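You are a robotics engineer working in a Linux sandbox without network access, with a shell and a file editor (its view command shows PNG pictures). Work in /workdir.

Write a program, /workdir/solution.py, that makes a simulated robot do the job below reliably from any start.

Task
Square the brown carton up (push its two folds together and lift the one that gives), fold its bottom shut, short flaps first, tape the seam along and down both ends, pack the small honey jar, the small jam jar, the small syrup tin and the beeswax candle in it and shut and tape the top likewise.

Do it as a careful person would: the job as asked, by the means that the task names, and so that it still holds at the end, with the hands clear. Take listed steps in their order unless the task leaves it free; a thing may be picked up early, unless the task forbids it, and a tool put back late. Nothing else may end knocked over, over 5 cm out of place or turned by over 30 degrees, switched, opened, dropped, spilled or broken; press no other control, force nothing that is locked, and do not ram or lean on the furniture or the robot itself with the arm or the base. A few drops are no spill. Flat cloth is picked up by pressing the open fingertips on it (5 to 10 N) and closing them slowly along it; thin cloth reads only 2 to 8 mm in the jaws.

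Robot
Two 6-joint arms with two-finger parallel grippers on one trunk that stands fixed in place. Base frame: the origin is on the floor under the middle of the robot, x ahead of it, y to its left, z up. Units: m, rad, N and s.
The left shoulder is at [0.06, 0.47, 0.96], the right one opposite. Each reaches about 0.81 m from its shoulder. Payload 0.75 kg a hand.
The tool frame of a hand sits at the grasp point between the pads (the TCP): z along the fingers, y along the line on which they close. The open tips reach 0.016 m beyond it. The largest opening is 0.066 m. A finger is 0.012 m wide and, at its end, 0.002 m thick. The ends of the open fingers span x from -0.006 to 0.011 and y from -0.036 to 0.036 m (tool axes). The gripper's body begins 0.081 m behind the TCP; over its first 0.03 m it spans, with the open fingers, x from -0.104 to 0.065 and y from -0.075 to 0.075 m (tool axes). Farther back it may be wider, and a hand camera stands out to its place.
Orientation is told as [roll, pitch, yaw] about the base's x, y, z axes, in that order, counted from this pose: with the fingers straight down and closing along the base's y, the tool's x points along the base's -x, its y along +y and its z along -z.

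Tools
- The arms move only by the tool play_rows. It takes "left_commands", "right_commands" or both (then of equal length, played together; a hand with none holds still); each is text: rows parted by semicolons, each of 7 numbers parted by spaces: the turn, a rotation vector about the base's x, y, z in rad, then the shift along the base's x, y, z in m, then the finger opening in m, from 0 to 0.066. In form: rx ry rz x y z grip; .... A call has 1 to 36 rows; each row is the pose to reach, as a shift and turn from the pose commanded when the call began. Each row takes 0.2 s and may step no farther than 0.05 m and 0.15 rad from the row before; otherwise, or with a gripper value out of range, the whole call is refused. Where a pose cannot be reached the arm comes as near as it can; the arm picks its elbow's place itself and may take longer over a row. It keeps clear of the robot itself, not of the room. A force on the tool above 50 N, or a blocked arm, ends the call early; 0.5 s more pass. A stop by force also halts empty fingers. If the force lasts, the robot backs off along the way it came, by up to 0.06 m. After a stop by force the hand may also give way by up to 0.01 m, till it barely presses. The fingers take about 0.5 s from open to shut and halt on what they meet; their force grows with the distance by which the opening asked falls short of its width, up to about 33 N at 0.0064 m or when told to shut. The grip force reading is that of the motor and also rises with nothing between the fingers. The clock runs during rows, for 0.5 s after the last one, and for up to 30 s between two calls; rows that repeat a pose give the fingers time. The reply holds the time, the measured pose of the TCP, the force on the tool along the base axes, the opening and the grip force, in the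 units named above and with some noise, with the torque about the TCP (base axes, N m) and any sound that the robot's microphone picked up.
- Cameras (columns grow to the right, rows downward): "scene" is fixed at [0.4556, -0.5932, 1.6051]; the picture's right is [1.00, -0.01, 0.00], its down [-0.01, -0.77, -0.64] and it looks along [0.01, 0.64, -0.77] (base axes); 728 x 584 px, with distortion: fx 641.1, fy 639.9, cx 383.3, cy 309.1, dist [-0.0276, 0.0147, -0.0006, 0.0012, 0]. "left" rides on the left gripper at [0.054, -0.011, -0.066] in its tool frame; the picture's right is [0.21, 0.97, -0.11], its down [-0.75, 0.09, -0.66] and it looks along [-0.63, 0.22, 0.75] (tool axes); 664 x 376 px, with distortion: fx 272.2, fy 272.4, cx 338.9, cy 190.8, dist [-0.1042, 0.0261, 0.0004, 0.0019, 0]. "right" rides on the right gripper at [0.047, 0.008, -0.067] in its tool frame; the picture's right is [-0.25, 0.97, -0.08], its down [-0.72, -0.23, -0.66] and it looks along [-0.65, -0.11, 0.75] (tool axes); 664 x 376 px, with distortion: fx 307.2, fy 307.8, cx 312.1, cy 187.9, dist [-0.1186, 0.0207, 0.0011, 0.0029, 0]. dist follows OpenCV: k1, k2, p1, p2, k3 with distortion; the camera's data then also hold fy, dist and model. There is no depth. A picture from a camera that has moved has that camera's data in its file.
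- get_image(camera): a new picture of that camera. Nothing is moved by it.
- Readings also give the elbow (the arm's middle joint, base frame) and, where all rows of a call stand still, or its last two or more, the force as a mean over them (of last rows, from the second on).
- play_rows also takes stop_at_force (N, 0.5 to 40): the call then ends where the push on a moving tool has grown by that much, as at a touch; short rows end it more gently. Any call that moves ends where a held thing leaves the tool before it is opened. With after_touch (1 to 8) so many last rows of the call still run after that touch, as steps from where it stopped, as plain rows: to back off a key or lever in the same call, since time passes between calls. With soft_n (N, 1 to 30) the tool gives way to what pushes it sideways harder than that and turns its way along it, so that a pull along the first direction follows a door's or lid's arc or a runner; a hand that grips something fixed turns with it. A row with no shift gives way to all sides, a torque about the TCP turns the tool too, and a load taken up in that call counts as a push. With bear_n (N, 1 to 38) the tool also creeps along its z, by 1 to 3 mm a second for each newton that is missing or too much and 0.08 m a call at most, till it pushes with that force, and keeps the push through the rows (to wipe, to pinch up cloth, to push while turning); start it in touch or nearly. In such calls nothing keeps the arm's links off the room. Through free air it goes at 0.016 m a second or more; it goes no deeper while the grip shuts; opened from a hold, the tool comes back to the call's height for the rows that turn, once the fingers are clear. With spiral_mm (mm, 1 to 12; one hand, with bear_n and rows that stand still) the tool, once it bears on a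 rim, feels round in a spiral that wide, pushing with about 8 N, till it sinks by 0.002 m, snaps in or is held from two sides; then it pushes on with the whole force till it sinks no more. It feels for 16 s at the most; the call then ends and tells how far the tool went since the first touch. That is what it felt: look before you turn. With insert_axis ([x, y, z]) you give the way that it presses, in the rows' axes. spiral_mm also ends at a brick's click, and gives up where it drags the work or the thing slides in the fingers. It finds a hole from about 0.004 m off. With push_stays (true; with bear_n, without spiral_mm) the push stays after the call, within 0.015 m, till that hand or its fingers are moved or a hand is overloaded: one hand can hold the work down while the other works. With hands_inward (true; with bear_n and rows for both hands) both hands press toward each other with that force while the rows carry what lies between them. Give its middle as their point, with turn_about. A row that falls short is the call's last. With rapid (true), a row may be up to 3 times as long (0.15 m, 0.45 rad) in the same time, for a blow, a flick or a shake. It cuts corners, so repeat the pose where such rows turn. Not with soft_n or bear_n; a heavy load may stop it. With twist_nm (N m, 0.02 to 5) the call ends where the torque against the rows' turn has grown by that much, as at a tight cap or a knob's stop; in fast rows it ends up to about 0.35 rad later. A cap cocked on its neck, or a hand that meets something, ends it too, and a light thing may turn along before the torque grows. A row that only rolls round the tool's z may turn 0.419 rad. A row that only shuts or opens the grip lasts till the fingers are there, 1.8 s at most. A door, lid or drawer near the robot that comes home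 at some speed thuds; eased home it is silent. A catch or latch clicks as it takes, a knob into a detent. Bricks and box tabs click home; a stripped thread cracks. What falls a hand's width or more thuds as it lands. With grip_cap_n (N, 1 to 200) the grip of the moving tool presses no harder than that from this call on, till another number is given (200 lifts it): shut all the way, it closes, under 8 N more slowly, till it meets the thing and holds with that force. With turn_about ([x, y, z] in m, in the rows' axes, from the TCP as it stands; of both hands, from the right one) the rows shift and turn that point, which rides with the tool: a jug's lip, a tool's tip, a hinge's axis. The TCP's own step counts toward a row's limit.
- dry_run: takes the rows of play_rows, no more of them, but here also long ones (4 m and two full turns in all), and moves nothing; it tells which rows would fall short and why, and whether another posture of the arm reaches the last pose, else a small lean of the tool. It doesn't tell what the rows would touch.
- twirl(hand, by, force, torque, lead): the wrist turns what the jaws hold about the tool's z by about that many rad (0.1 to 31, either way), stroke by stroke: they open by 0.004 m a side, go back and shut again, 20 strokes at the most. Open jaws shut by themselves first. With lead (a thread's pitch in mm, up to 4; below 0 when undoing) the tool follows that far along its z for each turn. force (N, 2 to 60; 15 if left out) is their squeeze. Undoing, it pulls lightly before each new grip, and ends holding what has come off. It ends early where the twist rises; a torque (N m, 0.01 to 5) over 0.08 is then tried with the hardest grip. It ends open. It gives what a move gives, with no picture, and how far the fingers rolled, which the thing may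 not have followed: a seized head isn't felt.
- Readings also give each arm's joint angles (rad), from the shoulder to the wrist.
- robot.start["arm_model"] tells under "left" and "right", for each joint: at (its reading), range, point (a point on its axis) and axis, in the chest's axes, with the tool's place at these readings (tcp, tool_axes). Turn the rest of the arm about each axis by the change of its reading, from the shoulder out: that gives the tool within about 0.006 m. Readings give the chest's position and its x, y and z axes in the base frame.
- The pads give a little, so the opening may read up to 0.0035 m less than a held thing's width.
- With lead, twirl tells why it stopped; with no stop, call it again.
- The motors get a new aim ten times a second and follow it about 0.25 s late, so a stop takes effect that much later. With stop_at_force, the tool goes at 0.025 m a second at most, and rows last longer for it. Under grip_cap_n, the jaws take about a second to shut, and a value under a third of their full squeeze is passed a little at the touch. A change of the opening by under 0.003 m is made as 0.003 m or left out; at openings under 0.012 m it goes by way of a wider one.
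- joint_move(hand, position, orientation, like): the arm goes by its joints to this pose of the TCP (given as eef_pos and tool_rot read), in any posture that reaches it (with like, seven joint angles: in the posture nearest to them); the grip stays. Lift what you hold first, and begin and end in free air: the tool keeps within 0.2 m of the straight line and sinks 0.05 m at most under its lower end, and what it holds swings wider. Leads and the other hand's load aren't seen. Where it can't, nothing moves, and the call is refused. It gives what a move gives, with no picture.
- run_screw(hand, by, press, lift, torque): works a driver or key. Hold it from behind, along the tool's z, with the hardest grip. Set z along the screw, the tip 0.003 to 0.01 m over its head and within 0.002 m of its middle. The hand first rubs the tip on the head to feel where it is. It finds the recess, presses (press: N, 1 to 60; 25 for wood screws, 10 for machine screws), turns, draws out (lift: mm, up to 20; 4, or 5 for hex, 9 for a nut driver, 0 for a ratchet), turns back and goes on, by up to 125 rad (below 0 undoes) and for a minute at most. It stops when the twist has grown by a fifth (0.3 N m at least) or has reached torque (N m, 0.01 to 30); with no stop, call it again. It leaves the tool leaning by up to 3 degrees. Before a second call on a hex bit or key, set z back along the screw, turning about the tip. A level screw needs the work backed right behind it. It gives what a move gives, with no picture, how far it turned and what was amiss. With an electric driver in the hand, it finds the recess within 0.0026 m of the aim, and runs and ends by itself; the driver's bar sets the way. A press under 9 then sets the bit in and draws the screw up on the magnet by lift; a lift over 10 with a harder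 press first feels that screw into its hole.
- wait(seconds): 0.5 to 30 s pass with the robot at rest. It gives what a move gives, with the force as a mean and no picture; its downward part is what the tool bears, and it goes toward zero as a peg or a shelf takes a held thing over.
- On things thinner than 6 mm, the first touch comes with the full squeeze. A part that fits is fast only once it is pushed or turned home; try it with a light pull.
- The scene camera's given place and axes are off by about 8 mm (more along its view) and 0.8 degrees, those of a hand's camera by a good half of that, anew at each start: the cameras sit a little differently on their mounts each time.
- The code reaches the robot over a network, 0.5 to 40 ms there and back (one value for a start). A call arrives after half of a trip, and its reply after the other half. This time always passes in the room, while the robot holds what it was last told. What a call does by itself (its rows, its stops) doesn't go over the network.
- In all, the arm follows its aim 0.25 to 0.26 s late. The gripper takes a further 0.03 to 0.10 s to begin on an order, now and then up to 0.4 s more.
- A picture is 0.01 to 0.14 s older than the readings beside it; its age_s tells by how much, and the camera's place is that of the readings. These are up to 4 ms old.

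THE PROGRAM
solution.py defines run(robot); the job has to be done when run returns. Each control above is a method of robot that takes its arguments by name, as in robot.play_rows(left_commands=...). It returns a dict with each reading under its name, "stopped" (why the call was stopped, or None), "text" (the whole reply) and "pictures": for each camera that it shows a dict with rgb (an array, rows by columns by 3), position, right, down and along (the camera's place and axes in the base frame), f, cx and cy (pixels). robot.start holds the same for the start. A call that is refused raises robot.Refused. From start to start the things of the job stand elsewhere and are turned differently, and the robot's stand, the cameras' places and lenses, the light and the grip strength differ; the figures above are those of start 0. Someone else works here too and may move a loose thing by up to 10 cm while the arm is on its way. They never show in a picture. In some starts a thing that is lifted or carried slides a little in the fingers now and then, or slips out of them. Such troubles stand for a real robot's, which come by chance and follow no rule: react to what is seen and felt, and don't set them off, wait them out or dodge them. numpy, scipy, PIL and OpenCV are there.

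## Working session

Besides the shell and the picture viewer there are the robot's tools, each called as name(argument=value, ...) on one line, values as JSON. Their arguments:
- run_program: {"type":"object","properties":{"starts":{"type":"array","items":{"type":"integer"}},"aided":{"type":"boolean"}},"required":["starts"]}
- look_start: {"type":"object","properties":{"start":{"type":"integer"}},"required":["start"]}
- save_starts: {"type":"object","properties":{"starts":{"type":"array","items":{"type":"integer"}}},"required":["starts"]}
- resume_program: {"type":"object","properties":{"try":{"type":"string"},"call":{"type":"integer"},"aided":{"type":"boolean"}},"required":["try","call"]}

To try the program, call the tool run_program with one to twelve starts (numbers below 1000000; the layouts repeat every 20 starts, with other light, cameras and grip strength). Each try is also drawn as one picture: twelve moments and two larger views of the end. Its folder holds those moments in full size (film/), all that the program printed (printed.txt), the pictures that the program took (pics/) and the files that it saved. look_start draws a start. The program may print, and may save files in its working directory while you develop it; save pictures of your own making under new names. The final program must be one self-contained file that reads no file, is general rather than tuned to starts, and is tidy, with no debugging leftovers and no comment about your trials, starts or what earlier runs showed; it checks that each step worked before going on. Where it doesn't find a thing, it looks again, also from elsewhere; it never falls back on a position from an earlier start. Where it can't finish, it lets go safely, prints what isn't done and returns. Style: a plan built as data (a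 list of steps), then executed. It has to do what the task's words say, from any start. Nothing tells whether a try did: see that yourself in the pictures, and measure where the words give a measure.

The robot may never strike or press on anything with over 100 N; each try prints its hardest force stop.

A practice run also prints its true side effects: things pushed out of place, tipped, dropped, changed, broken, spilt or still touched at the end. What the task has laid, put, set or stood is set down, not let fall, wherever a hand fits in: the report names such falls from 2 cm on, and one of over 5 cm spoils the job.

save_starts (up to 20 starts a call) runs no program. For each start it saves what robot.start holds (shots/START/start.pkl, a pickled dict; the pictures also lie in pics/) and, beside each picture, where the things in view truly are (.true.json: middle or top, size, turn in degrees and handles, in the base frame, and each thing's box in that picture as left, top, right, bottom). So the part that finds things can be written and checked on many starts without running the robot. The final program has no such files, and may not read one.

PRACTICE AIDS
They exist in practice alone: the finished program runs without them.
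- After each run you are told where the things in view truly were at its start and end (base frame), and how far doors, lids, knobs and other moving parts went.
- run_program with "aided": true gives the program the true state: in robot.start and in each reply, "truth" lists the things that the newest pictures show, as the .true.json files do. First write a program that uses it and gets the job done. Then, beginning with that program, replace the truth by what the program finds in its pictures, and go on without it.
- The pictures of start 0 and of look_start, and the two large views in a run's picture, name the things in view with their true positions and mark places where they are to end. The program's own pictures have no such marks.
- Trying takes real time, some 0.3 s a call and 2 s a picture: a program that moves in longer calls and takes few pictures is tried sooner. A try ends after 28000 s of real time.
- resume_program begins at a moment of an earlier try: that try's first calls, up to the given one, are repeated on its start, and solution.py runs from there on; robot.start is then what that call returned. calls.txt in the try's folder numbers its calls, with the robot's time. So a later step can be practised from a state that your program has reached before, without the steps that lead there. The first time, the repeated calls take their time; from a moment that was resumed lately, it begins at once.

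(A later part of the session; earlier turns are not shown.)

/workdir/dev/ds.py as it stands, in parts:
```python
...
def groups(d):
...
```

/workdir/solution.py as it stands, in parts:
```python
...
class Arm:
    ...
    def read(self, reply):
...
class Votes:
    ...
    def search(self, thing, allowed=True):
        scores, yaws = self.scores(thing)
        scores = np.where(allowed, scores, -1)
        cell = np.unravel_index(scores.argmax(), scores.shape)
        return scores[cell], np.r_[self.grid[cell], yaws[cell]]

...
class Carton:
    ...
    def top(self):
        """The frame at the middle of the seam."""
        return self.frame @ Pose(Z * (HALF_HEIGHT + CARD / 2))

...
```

run_program(starts=[864,826,860,883,885,888,893,896,899])

```text
start 864: the program ran to its end; ended at 1026 s after 481 calls; force stops 0; side effects: none; picture: runs/125_start864/film.png
truly, at the start (base frame, m): brown carton middle [0.47, 0.139, 0.745], turned -92.0 degrees; small honey jar middle [0.519, -0.234, 0.778], turned -9.0 degrees; brown carton inside top [0.426, 0.141, 0.832], turned -92.0 degrees; small jam jar middle [0.287, 0.295, 0.775], turned -81.0 degrees; small syrup tin middle [0.471, 0.38, 0.779], turned 126.0 degrees; beeswax candle middle [0.35, -0.257, 0.773], turned 48.0 degrees; brown carton back bottom flap middle [0.37, -0.027, 0.755], turned to 0.0 degrees (shut 90.0, open 0.0); brown carton right bottom flap middle [0.372, -0.062, 0.748], turned to -0.0 degrees (shut 90.0, open 0.0); brown carton back wall middle [0.464, -0.031, 0.755], turned to 178.0 degrees (shut 90.0, open 0.0); brown carton right wall middle [0.462, -0.066, 0.748], turned to 2.0 degrees (shut 90.0, open 0.0); brown carton left bottom flap middle [0.382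, 0.178, 0.752], turned to 0.0 degrees (shut 90.0, open 0.0); brown carton left wall middle [0.472, 0.174, 0.752], turned to 2.0 degrees (shut 90.0, open 0.0); brown carton right top flap middle [0.552, -0.069, 0.748], turned to -0.0 degrees (shut 90.0, open 0.0); brown carton back top flap middle [0.557, -0.034, 0.755], turned to 0.0 degrees (shut 90.0, open 0.0); brown carton front bottom flap middle [0.376, 0.143, 0.745], turned to 0.0 degrees (shut 90.0, open 0.0); brown carton left top flap middle [0.561, 0.171, 0.752], turned to 0.0 degrees (shut 90.0, open 0.0)
truly, at the end (base frame, m): brown carton middle [0.466, -0.012, 0.796], turned -47.0 degrees; red tape gun middle [0.483, -0.41, 0.773], turned 23.0 degrees; brown carton back wall middle [0.342, -0.133, 0.796], turned to 91.5 degrees (shut 90.0, open 0.0); brown carton back top flap middle [0.374, -0.104, 0.847], turned to 90.2 degrees (shut 90.0, open 0.0); brown carton right top flap middle [0.457, -0.131, 0.843], turned to 90.0 degrees (shut 90.0, open 0.0); brown carton right wall middle [0.487, -0.162, 0.796], turned to 88.5 degrees (shut 90.0, open 0.0)
truly, parts that move: brown carton back bottom flap turns from 90 (shut) to 0 (open) degrees: 0 at the start, -1.9 to 90.3 on the way, 90 at the end; brown carton right bottom flap turns from 90 (shut) to 0 (open) degrees: -0 at the start, -0 to 96.8 on the way, 89.7 at the end; brown carton back wall turns from 90 (shut) to 0 (open) degrees: 178 at the start, 83.5 to 178 on the way, 91.5 at the end; brown carton right wall turns from 90 (shut) to 0 (open) degrees: 2 at the start, 2 to 96.5 on the way, 88.5 at the end; brown carton left bottom flap turns from 90 (shut) to 0 (open) degrees: 0 at the start, 0 to 146.1 on the way, 89.7 at the end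; brown carton left wall turns from 90 (shut) to 0 (open) degrees: 2 at the start, 2 to 96.5 on the way, 88.5 at the end; brown carton right top flap turns from 90 (shut) to 0 (open) degrees: -0 at the start, -0 to 99.8 on the way, 90 at the end; brown carton back top flap turns from 90 (shut) to 0 (open) degrees: 0 at the start, -11.7 to 90.3 on the way, 90.2 at the end
reached clear

start 826: the program ran to its end; ended at 1009 s after 469 calls; force stops 0; side effects: none; picture: runs/125_start826/film.png
truly, at the start (base frame, m): brown carton middle [0.445, 0.125, 0.74], turned -86.0 degrees; small honey jar middle [0.679, -0.189, 0.773], turned 143.0 degrees; brown carton inside top [0.4, 0.122, 0.827], turned -86.0 degrees; small jam jar middle [0.532, -0.221, 0.77], turned 24.0 degrees; small syrup tin middle [0.412, 0.323, 0.774], turned 88.0 degrees; beeswax candle middle [0.334, 0.426, 0.768], turned -19.0 degrees; brown carton back bottom flap middle [0.363, -0.051, 0.75], turned to 0.0 degrees (shut 90.0, open 0.0); brown carton right bottom flap middle [0.369, -0.086, 0.743], turned to -0.0 degrees (shut 90.0, open 0.0); brown carton back wall middle [0.457, -0.045, 0.75], turned to 178.0 degrees (shut 90.0, open 0.0); brown carton right wall middle [0.459, -0.08, 0.743], turned to 2.0 degrees (shut 90.0, open 0.0); brown carton left bottom flap middle [0.352, 0.153, 0.747], turned to 0.0 degrees (shut 90.0, open 0.0); brown carton left wall middle [0.442, 0.16, 0.747], turned to 2.0 degrees (shut 90.0, open 0.0); brown carton front bottom flap middle [0.351, 0.118, 0.74], turned to 0.0 degrees (shut 90.0, open 0.0); brown carton back top flap middle [0.55, -0.038, 0.75], turned to 0.0 degrees (shut 90.0, open 0.0); brown carton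 right top flap middle [0.549, -0.073, 0.743], turned to -0.0 degrees (shut 90.0, open 0.0); brown carton left top flap middle [0.532, 0.166, 0.747], turned to 0.0 degrees (shut 90.0, open 0.0)
truly, at the end (base frame, m): brown carton middle [0.465, -0.005, 0.791], turned -46.0 degrees; brown carton back wall middle [0.339, -0.125, 0.791], turned to 90.0 degrees (shut 90.0, open 0.0); brown carton back top flap middle [0.37, -0.095, 0.841], turned to 90.2 degrees (shut 90.0, open 0.0); brown carton right top flap middle [0.456, -0.122, 0.838], turned to 90.0 degrees (shut 90.0, open 0.0); brown carton right wall middle [0.486, -0.153, 0.791], turned to 90.0 degrees (shut 90.0, open 0.0); red tape gun middle [0.587, -0.351, 0.768], turned -25.0 degrees
truly, parts that move: brown carton back bottom flap turns from 90 (shut) to 0 (open) degrees: 0 at the start, -1.8 to 90.3 on the way, 90 at the end; brown carton right bottom flap turns from 90 (shut) to 0 (open) degrees: -0 at the start, -0 to 101.7 on the way, 89.7 at the end; brown carton back wall turns from 90 (shut) to 0 (open) degrees: 178 at the start, 81.9 to 178 on the way, 90 at the end; brown carton right wall turns from 90 (shut) to 0 (open) degrees: 2 at the start, 2 to 98.1 on the way, 90 at the end; brown carton left bottom flap turns from 90 (shut) to 0 (open) degrees: 0 at the start, 0 to 148.7 on the way, 89.7 at the end; brown carton left wall turns from 90 (shut) to 0 (open) degrees: 2 at the start, 2 to 98.1 on the way, 90 at the end; brown carton front bottom flap turns from 90 (shut) to 0 (open) degrees: 0 at the start, -0.4 to 90.3 on the way, 90 at the end; brown carton back top flap turns from 90 (shut) to 0 (open) degrees: 0 at the start, -11.7 to 90.3 on the way, 90.2 at the end
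reached clear

start 860: the program ran to its end; ended at 1233 s after 511 calls; force stops 0; side effects: none; picture: runs/125_start860/film.png
truly, at the start (base frame, m): brown carton middle [0.456, 0.081, 0.743], turned -80.0 degrees; small honey jar middle [0.403, 0.283, 0.775], turned 103.0 degrees; brown carton inside top [0.412, 0.073, 0.829], turned -80.0 degrees; small jam jar middle [0.425, -0.256, 0.772], turned 124.0 degrees; small syrup tin middle [0.517, 0.371, 0.776], turned 4.0 degrees; beeswax candle middle [0.571, -0.24, 0.769], turned -100.0 degrees; brown carton back bottom flap middle [0.392, -0.102, 0.753], turned to 0.0 degrees (shut 90.0, open 0.0); brown carton back wall middle [0.485, -0.087, 0.753], turned to 178.0 degrees (shut 90.0, open 0.0); brown carton left bottom flap middle [0.362, 0.101, 0.75], turned to 0.0 degrees (shut 90.0, open 0.0); brown carton front bottom flap middle [0.364, 0.065, 0.743], turned to 0.0 degrees (shut 90.0, open 0.0); brown carton left wall middle [0.451, 0.116, 0.75], turned to 2.0 degrees (shut 90.0, open 0.0); brown carton back top flap middle [0.577, -0.071, 0.753], turned to 0.0 degrees (shut 90.0, open 0.0); brown carton left top flap middle [0.539, 0.131, 0.75], turned to 0.0 degrees (shut 90.0, open 0.0); brown carton front top flap middle [0.549, 0.097, 0.743], turned to 0.0 degrees (shut 90.0, open 0.0)
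truly, at the end (base frame, m): brown carton middle [0.466, 0.004, 0.793], turned -48.0 degrees; brown carton back wall middle [0.34, -0.115, 0.793], turned to 91.3 degrees (shut 90.0, open 0.0); brown carton back top flap middle [0.372, -0.086, 0.844], turned to 90.2 degrees (shut 90.0, open 0.0); brown carton right top flap middle [0.456, -0.114, 0.84], turned to 90.0 degrees (shut 90.0, open 0.0); brown carton right wall middle [0.485, -0.146, 0.793], turned to 88.7 degrees (shut 90.0, open 0.0)
truly, parts that move: brown carton back bottom flap turns from 90 (shut) to 0 (open) degrees: 0 at the start, -0.8 to 90.3 on the way, 90 at the end; brown carton back wall turns from 90 (shut) to 0 (open) degrees: 178 at the start, 85.5 to 178 on the way, 91.3 at the end; brown carton left bottom flap turns from 90 (shut) to 0 (open) degrees: 0 at the start, 0 to 138.3 on the way, 89.7 at the end; brown carton front bottom flap turns from 90 (shut) to 0 (open) degrees: 0 at the start, -0.2 to 90.3 on the way, 90 at the end; brown carton left wall turns from 90 (shut) to 0 (open) degrees: 2 at the start, 2 to 94.5 on the way, 88.7 at the end; brown carton back top flap turns from 90 (shut) to 0 (open) degrees: 0 at the start, -10.7 to 90.3 on the way, 90.2 at the end; brown carton left top flap turns from 90 (shut) to 0 (open) degrees: 0 at the start, 0 to 149.7 on the way, 90 at the end; brown carton front top flap turns from 90 (shut) to 0 (open) degrees: 0 at the start, -12.6 to 90.3 on the way, 90.3 at the end
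Could not tape the top: the roller has missed the top
reached clear

start 883: the program ran to its end; ended at 1015 s after 459 calls; force stops 0; side effects: none; picture: runs/125_start883/film.png
truly, at the start (base frame, m): brown carton middle [0.443, 0.155, 0.739], turned -91.0 degrees; small honey jar middle [0.548, -0.183, 0.772], turned 129.0 degrees; brown carton inside top [0.398, 0.155, 0.826], turned -91.0 degrees; small jam jar middle [0.333, 0.387, 0.769], turned -74.0 degrees; small syrup tin middle [0.559, 0.342, 0.773], turned 150.0 degrees; beeswax candle middle [0.485, -0.194, 0.767], turned 71.0 degrees; brown carton back bottom flap middle [0.346, -0.014, 0.749], turned to 0.0 degrees (shut 90.0, open 0.0); brown carton right bottom flap middle [0.35, -0.049, 0.742], turned to -0.0 degrees (shut 90.0, open 0.0); brown carton back wall middle [0.44, -0.015, 0.749], turned to 178.0 degrees (shut 90.0, open 0.0); brown carton right wall middle [0.44, -0.051, 0.742], turned to 2.0 degrees (shut 90.0, open 0.0); brown carton back top flap middle [0.534, -0.017, 0.749], turned to 0.0 degrees (shut 90.0, open 0.0); brown carton right top flap middle [0.53, -0.052, 0.742], turned to -0.0 degrees (shut 90.0, open 0.0); brown carton front bottom flap middle [0.349, 0.156, 0.739], turned to 0.0 degrees (shut 90.0, open 0.0); brown carton left bottom flap middle [0.354, 0.191, 0.746], turned to 0.0 degrees (shut 90.0, open 0.0); brown carton left wall middle [0.443, 0.19, 0.746], turned to 2.0 degrees (shut 90.0, open 0.0); brown carton front top flap middle [0.537, 0.153, 0.739], turned to 0.0 degrees (shut 90.0, open 0.0)
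truly, at the end (base frame, m): brown carton middle [0.465, -0.006, 0.79], turned -47.0 degrees; brown carton back wall middle [0.338, -0.125, 0.79], turned to 90.2 degrees (shut 90.0, open 0.0); brown carton back top flap middle [0.37, -0.095, 0.84], turned to 90.2 degrees (shut 90.0, open 0.0); brown carton right top flap middle [0.455, -0.123, 0.837], turned to 90.0 degrees (shut 90.0, open 0.0); brown carton right wall middle [0.484, -0.155, 0.79], turned to 89.8 degrees (shut 90.0, open 0.0); red tape gun middle [0.571, -0.309, 0.767], turned 26.0 degrees
truly, parts that move: brown carton back bottom flap turns from 90 (shut) to 0 (open) degrees: 0 at the start, -2.2 to 90.3 on the way, 90 at the end; brown carton right bottom flap turns from 90 (shut) to 0 (open) degrees: -0 at the start, -0 to 102.2 on the way, 89.7 at the end; brown carton back wall turns from 90 (shut) to 0 (open) degrees: 178 at the start, 81.4 to 178 on the way, 90.2 at the end; brown carton right wall turns from 90 (shut) to 0 (open) degrees: 2 at the start, 2 to 98.6 on the way, 89.8 at the end; brown carton back top flap turns from 90 (shut) to 0 (open) degrees: 0 at the start, -11.1 to 90.3 on the way, 90.2 at the end; brown carton right top flap turns from 90 (shut) to 0 (open) degrees: -0 at the start, -0 to 103.6 on the way, 90 at the end; brown carton front bottom flap turns from 90 (shut) to 0 (open) degrees: 0 at the start, 0 to 90.3 on the way, 90 at the end; brown carton left bottom flap turns from 90 (shut) to 0 (open) degrees: 0 at the start, 0 to 149.2 on the way, 89.7 at the end
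reached clear

start 885: the program ran to its end; ended at 996 s after 482 calls; force stops 0; side effects: none; picture: runs/125_start885/film.png
truly, at the start (base frame, m): brown carton middle [0.454, -0.031, 0.742], turned -104.0 degrees; small honey jar middle [0.495, -0.432, 0.774], turned 9.0 degrees; brown carton inside top [0.411, -0.02, 0.829], turned -104.0 degrees; small jam jar middle [0.394, 0.175, 0.771], turned 138.0 degrees; small syrup tin middle [0.572, 0.195, 0.776], turned -62.0 degrees; beeswax candle middle [0.269, -0.387, 0.77], turned 114.0 degrees; brown carton left bottom flap middle [0.375, 0.025, 0.749], turned to 0.0 degrees (shut 90.0, open 0.0); brown carton front bottom flap middle [0.363, -0.008, 0.742], turned to 0.0 degrees (shut 90.0, open 0.0); brown carton back bottom flap middle [0.321, -0.173, 0.752], turned to 0.0 degrees (shut 90.0, open 0.0); brown carton back wall middle [0.412, -0.196, 0.752], turned to 178.0 degrees (shut 90.0, open 0.0); brown carton left wall middle [0.463, 0.003, 0.749], turned to 2.0 degrees (shut 90.0, open 0.0); brown carton back top flap middle [0.503, -0.219, 0.752], turned to 0.0 degrees (shut 90.0, open 0.0); brown carton left top flap middle [0.55, -0.019, 0.749], turned to 0.0 degrees (shut 90.0, open 0.0); brown carton front top flap middle [0.545, -0.054, 0.742], turned to 0.0 degrees (shut 90.0, open 0.0); red tape gun middle [0.395, -0.54, 0.769], turned -36.0 degrees
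truly, at the end (base frame, m): brown carton middle [0.456, -0.008, 0.792], turned -49.0 degrees; red tape gun middle [0.392, -0.539, 0.769], turned -35.0 degrees; brown carton back top flap middle [0.358, -0.095, 0.843], turned to 90.2 degrees (shut 90.0, open 0.0); brown carton back wall middle [0.326, -0.124, 0.792], turned to 90.2 degrees (shut 90.0, open 0.0); brown carton right top flap middle [0.443, -0.125, 0.839], turned to 90.0 degrees (shut 90.0, open 0.0); brown carton right wall middle [0.472, -0.157, 0.792], turned to 89.8 degrees (shut 90.0, open 0.0)
truly, parts that move: brown carton left bottom flap turns from 90 (shut) to 0 (open) degrees: 0 at the start, 0 to 148.8 on the way, 89.7 at the end; brown carton front bottom flap turns from 90 (shut) to 0 (open) degrees: 0 at the start, 0 to 90.3 on the way, 90 at the end; brown carton back bottom flap turns from 90 (shut) to 0 (open) degrees: 0 at the start, -1.1 to 90.3 on the way, 90 at the end; brown carton back wall turns from 90 (shut) to 0 (open) degrees: 178 at the start, 84.8 to 178 on the way, 90.2 at the end; brown carton left wall turns from 90 (shut) to 0 (open) degrees: 2 at the start, 2 to 95.2 on the way, 89.8 at the end; brown carton back top flap turns from 90 (shut) to 0 (open) degrees: 0 at the start, -9.6 to 90.3 on the way, 90.2 at the end; brown carton left top flap turns from 90 (shut) to 0 (open) degrees: 0 at the start, 0 to 149.8 on the way, 90 at the end; brown carton front top flap turns from 90 (shut) to 0 (open) degrees: 0 at the start, -12.1 to 90.3 on the way, 90.3 at the end
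reached clear

start 888: the program ran to its end; ended at 994 s after 460 calls; force stops 0; side effects: none; picture: runs/125_start888/film.png
truly, at the start (base frame, m): brown carton middle [0.453, 0.035, 0.733], turned -101.0 degrees; small honey jar middle [0.37, -0.324, 0.765], turned -25.0 degrees; brown carton inside top [0.41, 0.044, 0.82], turned -101.0 degrees; small jam jar middle [0.614, 0.293, 0.762], turned -13.0 degrees; small syrup tin middle [0.603, 0.22, 0.767], turned 33.0 degrees; beeswax candle middle [0.602, -0.31, 0.76], turned -23.0 degrees; brown carton back bottom flap middle [0.329, -0.114, 0.743], turned to 0.0 degrees (shut 90.0, open 0.0); brown carton back wall middle [0.422, -0.131, 0.743], turned to 178.0 degrees (shut 90.0, open 0.0); brown carton back top flap middle [0.514, -0.149, 0.743], turned to 0.0 degrees (shut 90.0, open 0.0); brown carton front bottom flap middle [0.361, 0.053, 0.733], turned to 0.0 degrees (shut 90.0, open 0.0); brown carton left bottom flap middle [0.372, 0.087, 0.74], turned to 0.0 degrees (shut 90.0, open 0.0); brown carton left wall middle [0.46, 0.07, 0.74], turned to 2.0 degrees (shut 90.0, open 0.0); brown carton front top flap middle [0.546, 0.018, 0.733], turned to 0.0 degrees (shut 90.0, open 0.0); brown carton left top flap middle [0.548, 0.053, 0.74], turned to 0.0 degrees (shut 90.0, open 0.0); red tape gun middle [0.451, -0.45, 0.76], turned 31.0 degrees
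truly, at the end (base frame, m): brown carton middle [0.466, -0.007, 0.784], turned -47.0 degrees; red tape gun middle [0.443, -0.452, 0.76], turned 30.0 degrees; brown carton back wall middle [0.341, -0.127, 0.784], turned to 90.7 degrees (shut 90.0, open 0.0); brown carton back top flap middle [0.372, -0.098, 0.834], turned to 90.2 degrees (shut 90.0, open 0.0); brown carton right top flap middle [0.457, -0.125, 0.83], turned to 90.0 degrees (shut 90.0, open 0.0); brown carton right wall middle [0.487, -0.156, 0.784], turned to 89.3 degrees (shut 90.0, open 0.0)
truly, parts that move: brown carton back bottom flap turns from 90 (shut) to 0 (open) degrees: 0 at the start, -1.7 to 90.3 on the way, 90 at the end; brown carton back wall turns from 90 (shut) to 0 (open) degrees: 178 at the start, 85.1 to 178 on the way, 90.7 at the end; brown carton back top flap turns from 90 (shut) to 0 (open) degrees: 0 at the start, -11.6 to 90.3 on the way, 90.2 at the end; brown carton front bottom flap turns from 90 (shut) to 0 (open) degrees: 0 at the start, 0 to 90.3 on the way, 90 at the end; brown carton left bottom flap turns from 90 (shut) to 0 (open) degrees: 0 at the start, 0 to 147.9 on the way, 89.7 at the end; brown carton left wall turns from 90 (shut) to 0 (open) degrees: 2 at the start, 2 to 94.9 on the way, 89.3 at the end; brown carton front top flap turns from 90 (shut) to 0 (open) degrees: 0 at the start, -13.6 to 90.3 on the way, 90.3 at the end; brown carton left top flap turns from 90 (shut) to 0 (open) degrees: 0 at the start, 0 to 148.2 on the way, 90 at the end
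reached clear

start 893: the program ran to its end; ended at 1019 s after 486 calls; force stops 0; side effects: none; picture: runs/125_start893/film.png
truly, at the start (base frame, m): brown carton middle [0.444, 0.042, 0.735], turned -107.0 degrees; small honey jar middle [0.374, -0.336, 0.767], turned 171.0 degrees; brown carton inside top [0.402, 0.055, 0.821], turned -107.0 degrees; small jam jar middle [0.673, -0.358, 0.764], turned -95.0 degrees; small syrup tin middle [0.667, 0.221, 0.768], turned -142.0 degrees; beeswax candle middle [0.449, 0.247, 0.763], turned 96.0 degrees; brown carton back bottom flap middle [0.305, -0.094, 0.745], turned to 0.0 degrees (shut 90.0, open 0.0); brown carton back wall middle [0.395, -0.121, 0.745], turned to 178.0 degrees (shut 90.0, open 0.0); brown carton left bottom flap middle [0.368, 0.101, 0.742], turned to 0.0 degrees (shut 90.0, open 0.0); brown carton front bottom flap middle [0.355, 0.069, 0.735], turned to 0.0 degrees (shut 90.0, open 0.0); brown carton left wall middle [0.455, 0.075, 0.742], turned to 2.0 degrees (shut 90.0, open 0.0); brown carton back top flap middle [0.485, -0.148, 0.745], turned to 0.0 degrees (shut 90.0, open 0.0); brown carton left top flap middle [0.541, 0.049, 0.742], turned to 0.0 degrees (shut 90.0, open 0.0); brown carton front top flap middle [0.534, 0.014, 0.735], turned to 0.0 degrees (shut 90.0, open 0.0)
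truly, at the end (base frame, m): brown carton middle [0.458, -0.012, 0.785], turned -48.0 degrees; red tape gun middle [0.494, -0.502, 0.762], turned -42.0 degrees; brown carton back top flap middle [0.362, -0.1, 0.836], turned to 90.2 degrees (shut 90.0, open 0.0); brown carton back wall middle [0.329, -0.129, 0.785], turned to 90.6 degrees (shut 90.0, open 0.0); brown carton right top flap middle [0.446, -0.129, 0.832], turned to 90.0 degrees (shut 90.0, open 0.0); brown carton right wall middle [0.475, -0.161, 0.785], turned to 89.4 degrees (shut 90.0, open 0.0)
truly, parts that move: brown carton back bottom flap turns from 90 (shut) to 0 (open) degrees: 0 at the start, -1.3 to 90.3 on the way, 90 at the end; brown carton back wall turns from 90 (shut) to 0 (open) degrees: 178 at the start, 84.6 to 178 on the way, 90.6 at the end; brown carton left bottom flap turns from 90 (shut) to 0 (open) degrees: 0 at the start, 0 to 148.8 on the way, 89.7 at the end; brown carton front bottom flap turns from 90 (shut) to 0 (open) degrees: 0 at the start, 0 to 90.3 on the way, 90 at the end; brown carton left wall turns from 90 (shut) to 0 (open) degrees: 2 at the start, 2 to 95.4 on the way, 89.4 at the end; brown carton back top flap turns from 90 (shut) to 0 (open) degrees: 0 at the start, -10.6 to 90.3 on the way, 90.2 at the end; brown carton left top flap turns from 90 (shut) to 0 (open) degrees: 0 at the start, 0 to 148.8 on the way, 90 at the end; brown carton front top flap turns from 90 (shut) to 0 (open) degrees: 0 at the start, -11.6 to 90.3 on the way, 90.3 at the end
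Could not pack the jam jar: the move was stopped in row 5 (right hand): the held thing left the tool; the commanded pose is now the measured one
reached clear

start 896: the program ran to its end; ended at 977 s after 451 calls; force stops 0; side effects: none; picture: runs/125_start896/film.png
truly, at the start (base frame, m): brown carton middle [0.415, 0.063, 0.733], turned -83.0 degrees; small honey jar middle [0.71, -0.224, 0.766], turned 157.0 degrees; brown carton inside top [0.371, 0.058, 0.82], turned -83.0 degrees; small jam jar middle [0.439, -0.287, 0.763], turned 106.0 degrees; small syrup tin middle [0.354, 0.277, 0.767], turned 40.0 degrees; beeswax candle middle [0.552, 0.247, 0.76], turned -174.0 degrees; brown carton left bottom flap middle [0.322, 0.087, 0.74], turned to 0.0 degrees (shut 90.0, open 0.0); brown carton back bottom flap middle [0.344, -0.117, 0.743], turned to 0.0 degrees (shut 90.0, open 0.0); brown carton left wall middle [0.411, 0.098, 0.74], turned to 2.0 degrees (shut 90.0, open 0.0); brown carton right bottom flap middle [0.352, -0.151, 0.736], turned to -0.0 degrees (shut 90.0, open 0.0); brown carton front bottom flap middle [0.322, 0.052, 0.733], turned to 0.0 degrees (shut 90.0, open 0.0); brown carton back wall middle [0.437, -0.105, 0.743], turned to 178.0 degrees (shut 90.0, open 0.0); brown carton right wall middle [0.441, -0.14, 0.736], turned to 2.0 degrees (shut 90.0, open 0.0); brown carton left top flap middle [0.5, 0.11, 0.74], turned to 0.0 degrees (shut 90.0, open 0.0); brown carton back top flap middle [0.53, -0.093, 0.743], turned to 0.0 degrees (shut 90.0, open 0.0); brown carton front top flap middle [0.509, 0.075, 0.733], turned to 0.0 degrees (shut 90.0, open 0.0)
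truly, at the end (base frame, m): brown carton middle [0.47, -0.008, 0.784], turned -47.0 degrees; brown carton back wall middle [0.344, -0.128, 0.784], turned to 90.3 degrees (shut 90.0, open 0.0); brown carton back top flap middle [0.376, -0.098, 0.835], turned to 90.2 degrees (shut 90.0, open 0.0); red tape gun middle [0.558, -0.406, 0.761], turned -7.0 degrees; brown carton right top flap middle [0.461, -0.125, 0.831], turned to 90.0 degrees (shut 90.0, open 0.0); brown carton right wall middle [0.491, -0.156, 0.784], turned to 89.7 degrees (shut 90.0, open 0.0)
truly, parts that move: brown carton left bottom flap turns from 90 (shut) to 0 (open) degrees: 0 at the start, 0 to 148.8 on the way, 89.7 at the end; brown carton back bottom flap turns from 90 (shut) to 0 (open) degrees: 0 at the start, -1.8 to 90.3 on the way, 90 at the end; brown carton left wall turns from 90 (shut) to 0 (open) degrees: 2 at the start, 2 to 95.1 on the way, 89.7 at the end; brown carton right bottom flap turns from 90 (shut) to 0 (open) degrees: -0 at the start, -0 to 100.4 on the way, 89.7 at the end; brown carton front bottom flap turns from 90 (shut) to 0 (open) degrees: 0 at the start, -1.5 to 90.3 on the way, 90 at the end; brown carton back wall turns from 90 (shut) to 0 (open) degrees: 178 at the start, 84.9 to 178 on the way, 90.3 at the end; brown carton right wall turns from 90 (shut) to 0 (open) degrees: 2 at the start, 2 to 95.1 on the way, 89.7 at the end; brown carton left top flap turns from 90 (shut) to 0 (open) degrees: 0 at the start, 0 to 149.1 on the way, 90 at the end
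reached clear

start 899: the program ran to its end; ended at 1012 s after 481 calls; force stops 0; side effects: none; picture: runs/125_start899/film.png
truly, at the start (base frame, m): small honey jar middle [0.467, 0.236, 0.772], turned -171.0 degrees; brown carton inside top [0.442, 0.026, 0.827], turned -115.0 degrees; small jam jar middle [0.536, 0.163, 0.769], turned -10.0 degrees; small syrup tin middle [0.555, -0.388, 0.774], turned 31.0 degrees; beeswax candle middle [0.41, -0.324, 0.768], turned -176.0 degrees; brown carton left bottom flap middle [0.416, 0.077, 0.747], turned to 0.0 degrees (shut 90.0, open 0.0); brown carton front bottom flap middle [0.398, 0.047, 0.74], turned to 0.0 degrees (shut 90.0, open 0.0); brown carton back bottom flap middle [0.326, -0.107, 0.75], turned to 0.0 degrees (shut 90.0, open 0.0); brown carton right bottom flap middle [0.314, -0.141, 0.743], turned to -0.0 degrees (shut 90.0, open 0.0); brown carton back wall middle [0.41, -0.147, 0.75], turned to 178.0 degrees (shut 90.0, open 0.0); brown carton left wall middle [0.498, 0.039, 0.747], turned to 2.0 degrees (shut 90.0, open 0.0); brown carton right wall middle [0.395, -0.179, 0.743], turned to 2.0 degrees (shut 90.0, open 0.0); brown carton back top flap middle [0.495, -0.187, 0.75], turned to 0.0 degrees (shut 90.0, open 0.0); brown carton right top flap middle [0.477, -0.217, 0.743], turned to -0.0 degrees (shut 90.0, open 0.0); brown carton left top flap middle [0.579, 0.0, 0.747], turned to 0.0 degrees (shut 90.0, open 0.0); brown carton front top flap middle [0.568, -0.033, 0.74], turned to 0.0 degrees (shut 90.0, open 0.0)
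truly, at the end (base frame, m): brown carton middle [0.456, -0.013, 0.791], turned -49.0 degrees; red tape gun middle [0.439, -0.521, 0.767], turned 39.0 degrees; brown carton back top flap middle [0.36, -0.101, 0.841], turned to 90.2 degrees (shut 90.0, open 0.0); brown carton back wall middle [0.327, -0.129, 0.791], turned to 91.6 degrees (shut 90.0, open 0.0); brown carton right top flap middle [0.442, -0.131, 0.837], turned to 90.0 degrees (shut 90.0, open 0.0); brown carton right wall middle [0.471, -0.163, 0.791], turned to 88.4 degrees (shut 90.0, open 0.0)
truly, parts that move: brown carton left bottom flap turns from 90 (shut) to 0 (open) degrees: 0 at the start, 0 to 142.8 on the way, 89.7 at the end; brown carton front bottom flap turns from 90 (shut) to 0 (open) degrees: 0 at the start, 0 to 90.3 on the way, 90 at the end; brown carton back bottom flap turns from 90 (shut) to 0 (open) degrees: 0 at the start, -1.2 to 90.3 on the way, 90 at the end; brown carton right bottom flap turns from 90 (shut) to 0 (open) degrees: -0 at the start, -0 to 100.2 on the way, 89.7 at the end; brown carton back wall turns from 90 (shut) to 0 (open) degrees: 178 at the start, 84 to 178 on the way, 91.6 at the end; brown carton left wall turns from 90 (shut) to 0 (open) degrees: 2 at the start, 2 to 96 on the way, 88.4 at the end; brown carton right wall turns from 90 (shut) to 0 (open) degrees: 2 at the start, 2 to 96 on the way, 88.4 at the end; brown carton back top flap turns from 90 (shut) to 0 (open) degrees: 0 at the start, -11.5 to 90.3 on the way, 90.2 at the end
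reached clear
```

```bash
cd /workdir/runs; ls 125_start860/film | tail -4; grep -h "^tape " 125_*/notes.txt | tr '\n' ';'; echo; grep -B9 -A1 "TROUBLE" 125_start860/notes.txt | cut -c1-150; sed -n '/def run_seam/,/def lay_tape/p' ../dev/p7_job.py | head -5; grep -n -B14 -A3 "missed the top" ../dev/p7_job.py | cut -c1-190
```

```text
08_948s.png
09_1068s.png
10_1163s.png
11_1233s.png
tape ######################### aim 0.0048;tape ######################### aim 0.0056;tape ######################### aim 0.0035;tape ######################### aim 0.0050;tape ######################### aim 0.0045;tape ######################### aim 0.0045;tape ######################### aim 0.0042;tape ######################### aim 0.0047;tape ######################### aim 0.0054;tape ######################### aim 0.0053;tape ######################### aim 0.0051;tape ######################### aim 0.0053;tape ######################### aim 0.0051;tape ######################### aim 0.0052;tape ######################### aim 0.0033;tape ######################### aim 0.0036;tape ######################### aim 0.0053;tape ######################### aim 0.0051;
TEXT 431 heard: rip
roll (2,-141,-40) F(7,-12,-13)  g2
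TEXT 432 heard: snap, rip
roll (2,-143,-28) F(7,-12,-13)  g5
TEXT 433 heard: rip
roll (2,-141,-8) F(5,-10,-12)  g7
roll (8,-122,32) F(10,-4,-7)  g5
TEXT 435 heard: rip
roll (-5,-125,-6) F(2,-3,1)  g5
TROUBLE tape the top [2113, 2078] the roller has missed the top
TEXT 440 heard: snap
    def run_seam(self, top, stations):
        """Rolls along the top. Tape takes only close to the seam, so till it is heard all the way, the roller tries again to either side.

        Returns the top's frame, shifted toward where it took.
        """
458-                if taken or (is_firm and force > limit + self.attempt):
459-                    break
460-                force += 2 * is_firm
461-            felt.append(self.roller_over(top)[1])
462-        return felt
463-
464-    def start_strip(self, top, force):
465-        """Lays the tape up the right end wall and onto the top; returns the top's frame as it was felt."""
466-        felt = self.run_wall(top, stroke((-WALL, -0.04, -50), (-WALL, 0.008, -50), 4), force, 8)
467-        top = top @ Pose(Y * np.clip(felt[2] + WALL, -0.003, 0.012))
468-        self.shift_gun(0)
469-        self.roll(top, ROUND_EDGE)
470-        self.roll(top, [(-0.107, 0.012, 0)], Z * -8)
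471-        if self.roller_over(top)[2] < 0.002:
472:            raise Trouble("the roller has missed the top")
473-        self.shift_gun(self.give, self.roller_over(top)[2] - 0.012)
474-        return top
475-
```

View /workdir/runs/125_start860/film.png

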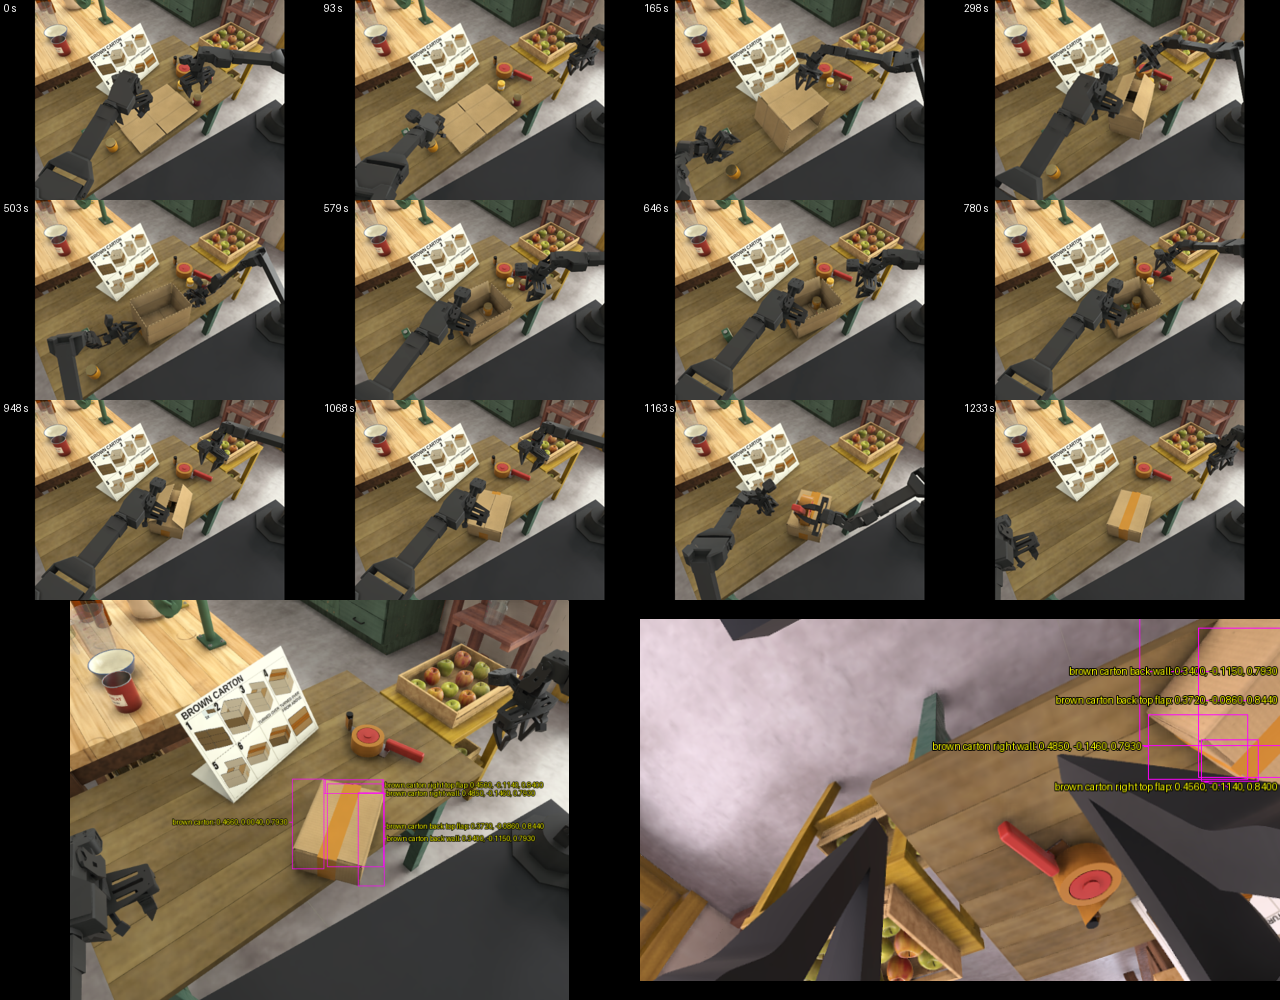

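```bash
cd /workdir/runs; python3 - <<'E'
import glob,re
out=[]
for f in sorted(glob.glob("11[589]_*/notes.txt")+glob.glob("12[35]_*/notes.txt")):
    R=[tuple(map(int,m.groups())) for l in open(f) if (m:=re.match(r"roll \((-?\d+),(-?\d+),(-?\d+)\)",l))]
    for a,b,c in zip(R,R[1:],R[2:]):
        if a[1]<-120 and -20<a[2]<20 and b[1]<-90 and b[2]>22 and c[2]<22 and -135<c[1]<-85: out.append((c[1],b[1],c[2],f[9:12]))
out.sort(); print(len(out),out[:10],out[len(out)//2],out[-5:])
E
sed -n '/    def roll(/,/    def run_seam/p' ../dev/p7_job.py | head -30 | cut -c1-200; sed -n '/    def lay_tape/,/run_seam(top/p' ../dev/p7_job.py | tail -16 | cut -c1-200
```

```text
58 [(-125, -122, -6, '860'), (-117, -102, 15, '848'), (-110, -106, 13, '817'), (-110, -105, 15, '843'), (-109, -108, 14, '812'), (-109, -107, 14, '817'), (-109, -106, 13, '810'), (-109, -106, 15, '848'), (-109, -105, 13, '814'), (-109, -105, 13, '815')] (-108, -104, 14, '815') [(-106, -105, 12, '829'), (-106, -105, 13, '822'), (-105, -108, 14, '851'), (-105, -106, 16, '883'), (-105, -105, 13, '867')]
    def roll(self, top, stations, push=np.zeros(3)):
        """Takes the roller through the stations (y, z, lean) with a push; tells whether tape was heard to come off the roll.

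        A push on a wall may turn the gun in the jaws; how far shows in how much they are pried apart.
        """
        right = self.right
        _, held, width = self.held[right]
        path = [right.pressing(self.gun_at(top, *station), top.R @ push, held @ self.gun.roller) for station in stations]
        self.heard = ""
        self.go({right: path + path[-1:]}, step=0.008, turn=0.07)
        give = np.interp(right.width - width, (0.0002, 0.001, 0.0042, 0.0083, 0.014), (0, 5, 16, 23.5, 32))
        self.shift_gun(math.copysign(give, -stations[-1][0])); self.gunsay("roll", top)
        return "rip" in self.heard

    def run_wall(self, top, stations, force, limit):
        """Rolls along an end wall, pressing harder till the tape is heard to take; returns the roller's y at each station."""
        inward, felt = Y * -np.sign(stations[0][0]), []
        for station in stations:
            for _ in range(9):
                give = self.give
                taken = self.roll(top, [station], inward * force)
                is_firm = abs(self.give - give) < 2
                if taken or (is_firm and force > limit + self.attempt):
                    break
                force += 2 * is_firm
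            felt.append(self.roller_over(top)[1])
        return felt

    def start_strip(self, top, force):
        """Lays the tape up the right end wall and onto the top; returns the top's frame as it was felt."""
            return [top @ Pose((x, y, z), aim(-130, tilt)) for x, y, z in ((0.15, 0.06, 0.05), (0.035, -0.02, 0.03), (0.03, -0.02, 0.002))]

        def over_stand(z):
            return next((WALL, z, lean) for lean in range(65, 0, -2) if gap(hand_balls(self.gun_at(top, WALL, z, lean), 0), [STAND]) > 0)

        self.straighten_gun(top)
        self.travel(right, self.gun_at(top, *BESIDE_WALL))
        over, lower, hold = astride(*self.easiest(left, astride, variants((0, -12), (45, 38, 30))))
        self.travel(left, over, OPEN)
        self.work({left: [lower, (hold, 0.04), left.pressing(hold, Z * -22 * self.firmness)]})
        self.carton.flaps[:] = rad(90); self.mark("start")
        top = self.start_strip(top, 6.5)
        if "snap" in self.heard:
            self.roll(top, [*ROUND_EDGE[::-1], BESIDE_WALL])
            top = self.start_strip(top, 8.5)
        top = self.run_seam(top, stroke((-0.107, 0.012, 0), (-0.04, 0.012, 0), 3))
```

```bash
cd /workdir/dev; ./mkf; cp ../solution.py old/final_b.py; wc ../solution.py; grep -n -i "note\b\|note_\|note(\|\.say(\|\.mark(\|peek\|gunsay\|truth\|open(\|pickle\|traceback\|rep(" ../solution.py | cut -c1-140; grep -n "^import\|^from" ../solution.py; grep -n "print(" ../solution.py | cut -c1-140; python3 - <<'E'
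import ast,collections,re
s=open("/workdir/solution.py").read(); t=ast.parse(s)
words=collections.Counter(re.findall(r"[A-Za-z_]\w*",s))
defs={n.name for n in ast.walk(t) if isinstance(n,(ast.FunctionDef,ast.ClassDef))}|{x.id for n in t.body if isinstance(n,ast.Assign) for x in ast.walk(n.targets[0]) if isinstance(x,ast.Name)}|{a.asname or a.name for n in t.body if isinstance(n,(ast.Import,ast.ImportFrom)) for a in n.names}
loads={n.id for n in ast.walk(t) if isinstance(n,ast.Name) and isinstance(n.ctx,ast.Load)}|{n.attr for n in ast.walk(t) if isinstance(n,ast.Attribute) and isinstance(n.ctx,ast.Load)}
print("unused:",sorted(d for d in defs-loads if not d.startswith("__")), sorted({n.attr for n in ast.walk(t) if isinstance(n,ast.Attribute) and isinstance(n.ctx,ast.Store)}-loads))
for f in ast.walk(t):
    if isinstance(f,ast.FunctionDef):
        st={n.id for n in ast.walk(f) if isinstance(n,ast.Name) and isinstance(n.ctx,ast.Store)}|{a.arg for a in f.args.args}; ld={n.id for n in ast.walk(f) if isinstance(n,ast.Name) and isinstance(n.ctx,ast.Load)}
        if st-ld-{"_","self"}: print(f.name,st-ld-{"_","self"})
print("longest",max(map(len,s.split("\n"))))
E
sed -n 1,14p ../solution.py
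```

```text
2437 lines; longest [120, 120, 120, 120, 120]
  2437  14378 119857 ../solution.py
1714:    def crack_open(self, beats, force):
1759:        self.crack_open(beats, (16 + 2 * self.attempt) * self.firmness)
2099:        """Takes note that the gun stands turned in the jaws by that much; it walks out of them a little as it turns."""
1:import collections
2:import contextlib
3:import copy
4:import heapq
5:import itertools
6:import math
7:from functools import partial
9:import cv2
10:import numpy as np
11:from scipy.spatial.transform import Rotation
2419:        print(f"Could not {name}: {trouble}")
2437:    print("Not done: " + "; ".join(step.name for step in undone) if undone else "The job is done.")
unused: [] []
longest 120
import collections
import contextlib
import copy
import heapq
import itertools
import math
from functools import partial

import cv2
import numpy as np
from scipy.spatial.transform import Rotation

X, Y, Z = np.eye(3)
DOWN = np.diag([-1.0, 1.0, -1.0])
```

```bash
cd /workdir/dev; python3 - <<'E'
s=open("p0_core.py").read()
if not s.startswith('"""'):
    open("p0_core.py","w").write('''"""Squares a flat carton up, folds and tapes its bottom, packs four things in it, and folds and tapes its top.

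make_plan lists the steps with their checks; run carries them out and tries a failed one again.
"""

'''+s)
E
./mkf; cp ../solution.py old/final_b.py; md5sum ../solution.py; python3 - <<'E'
import tokenize,re,ast
s=open("/workdir/solution.py").read()
T=[t.string for t in tokenize.generate_tokens(open("/workdir/solution.py").readline) if t.type==tokenize.COMMENT or t.string.startswith('"""')]
print(len(T),[t[:110] for t in T if re.search(r"\b(run|runs|trial|trials|starts|earlier|tested|debug|todo|practice|sim)\b",t,re.I)])
E
```

```text
2442 lines; longest [120, 120, 120, 120, 120]
c4bd7246c5aa920e88354368cf7fdbae  ../solution.py
170 ['"""Squares a flat carton up, folds and tapes its bottom, packs four things in it, and folds and tapes its top.', '"""The tape gun; x runs from the handle to the nose, z is up as it lies."""', '"""The share of each colour, and under "edge" the way that edges run, as a complex number of twice their\n     ', '"""The way that edges run round each pixel, as a complex number of twice their angle; about 1 long on a\n    cl', '"""Runs the actions till one of them fails, and tells what went wrong."""']
```

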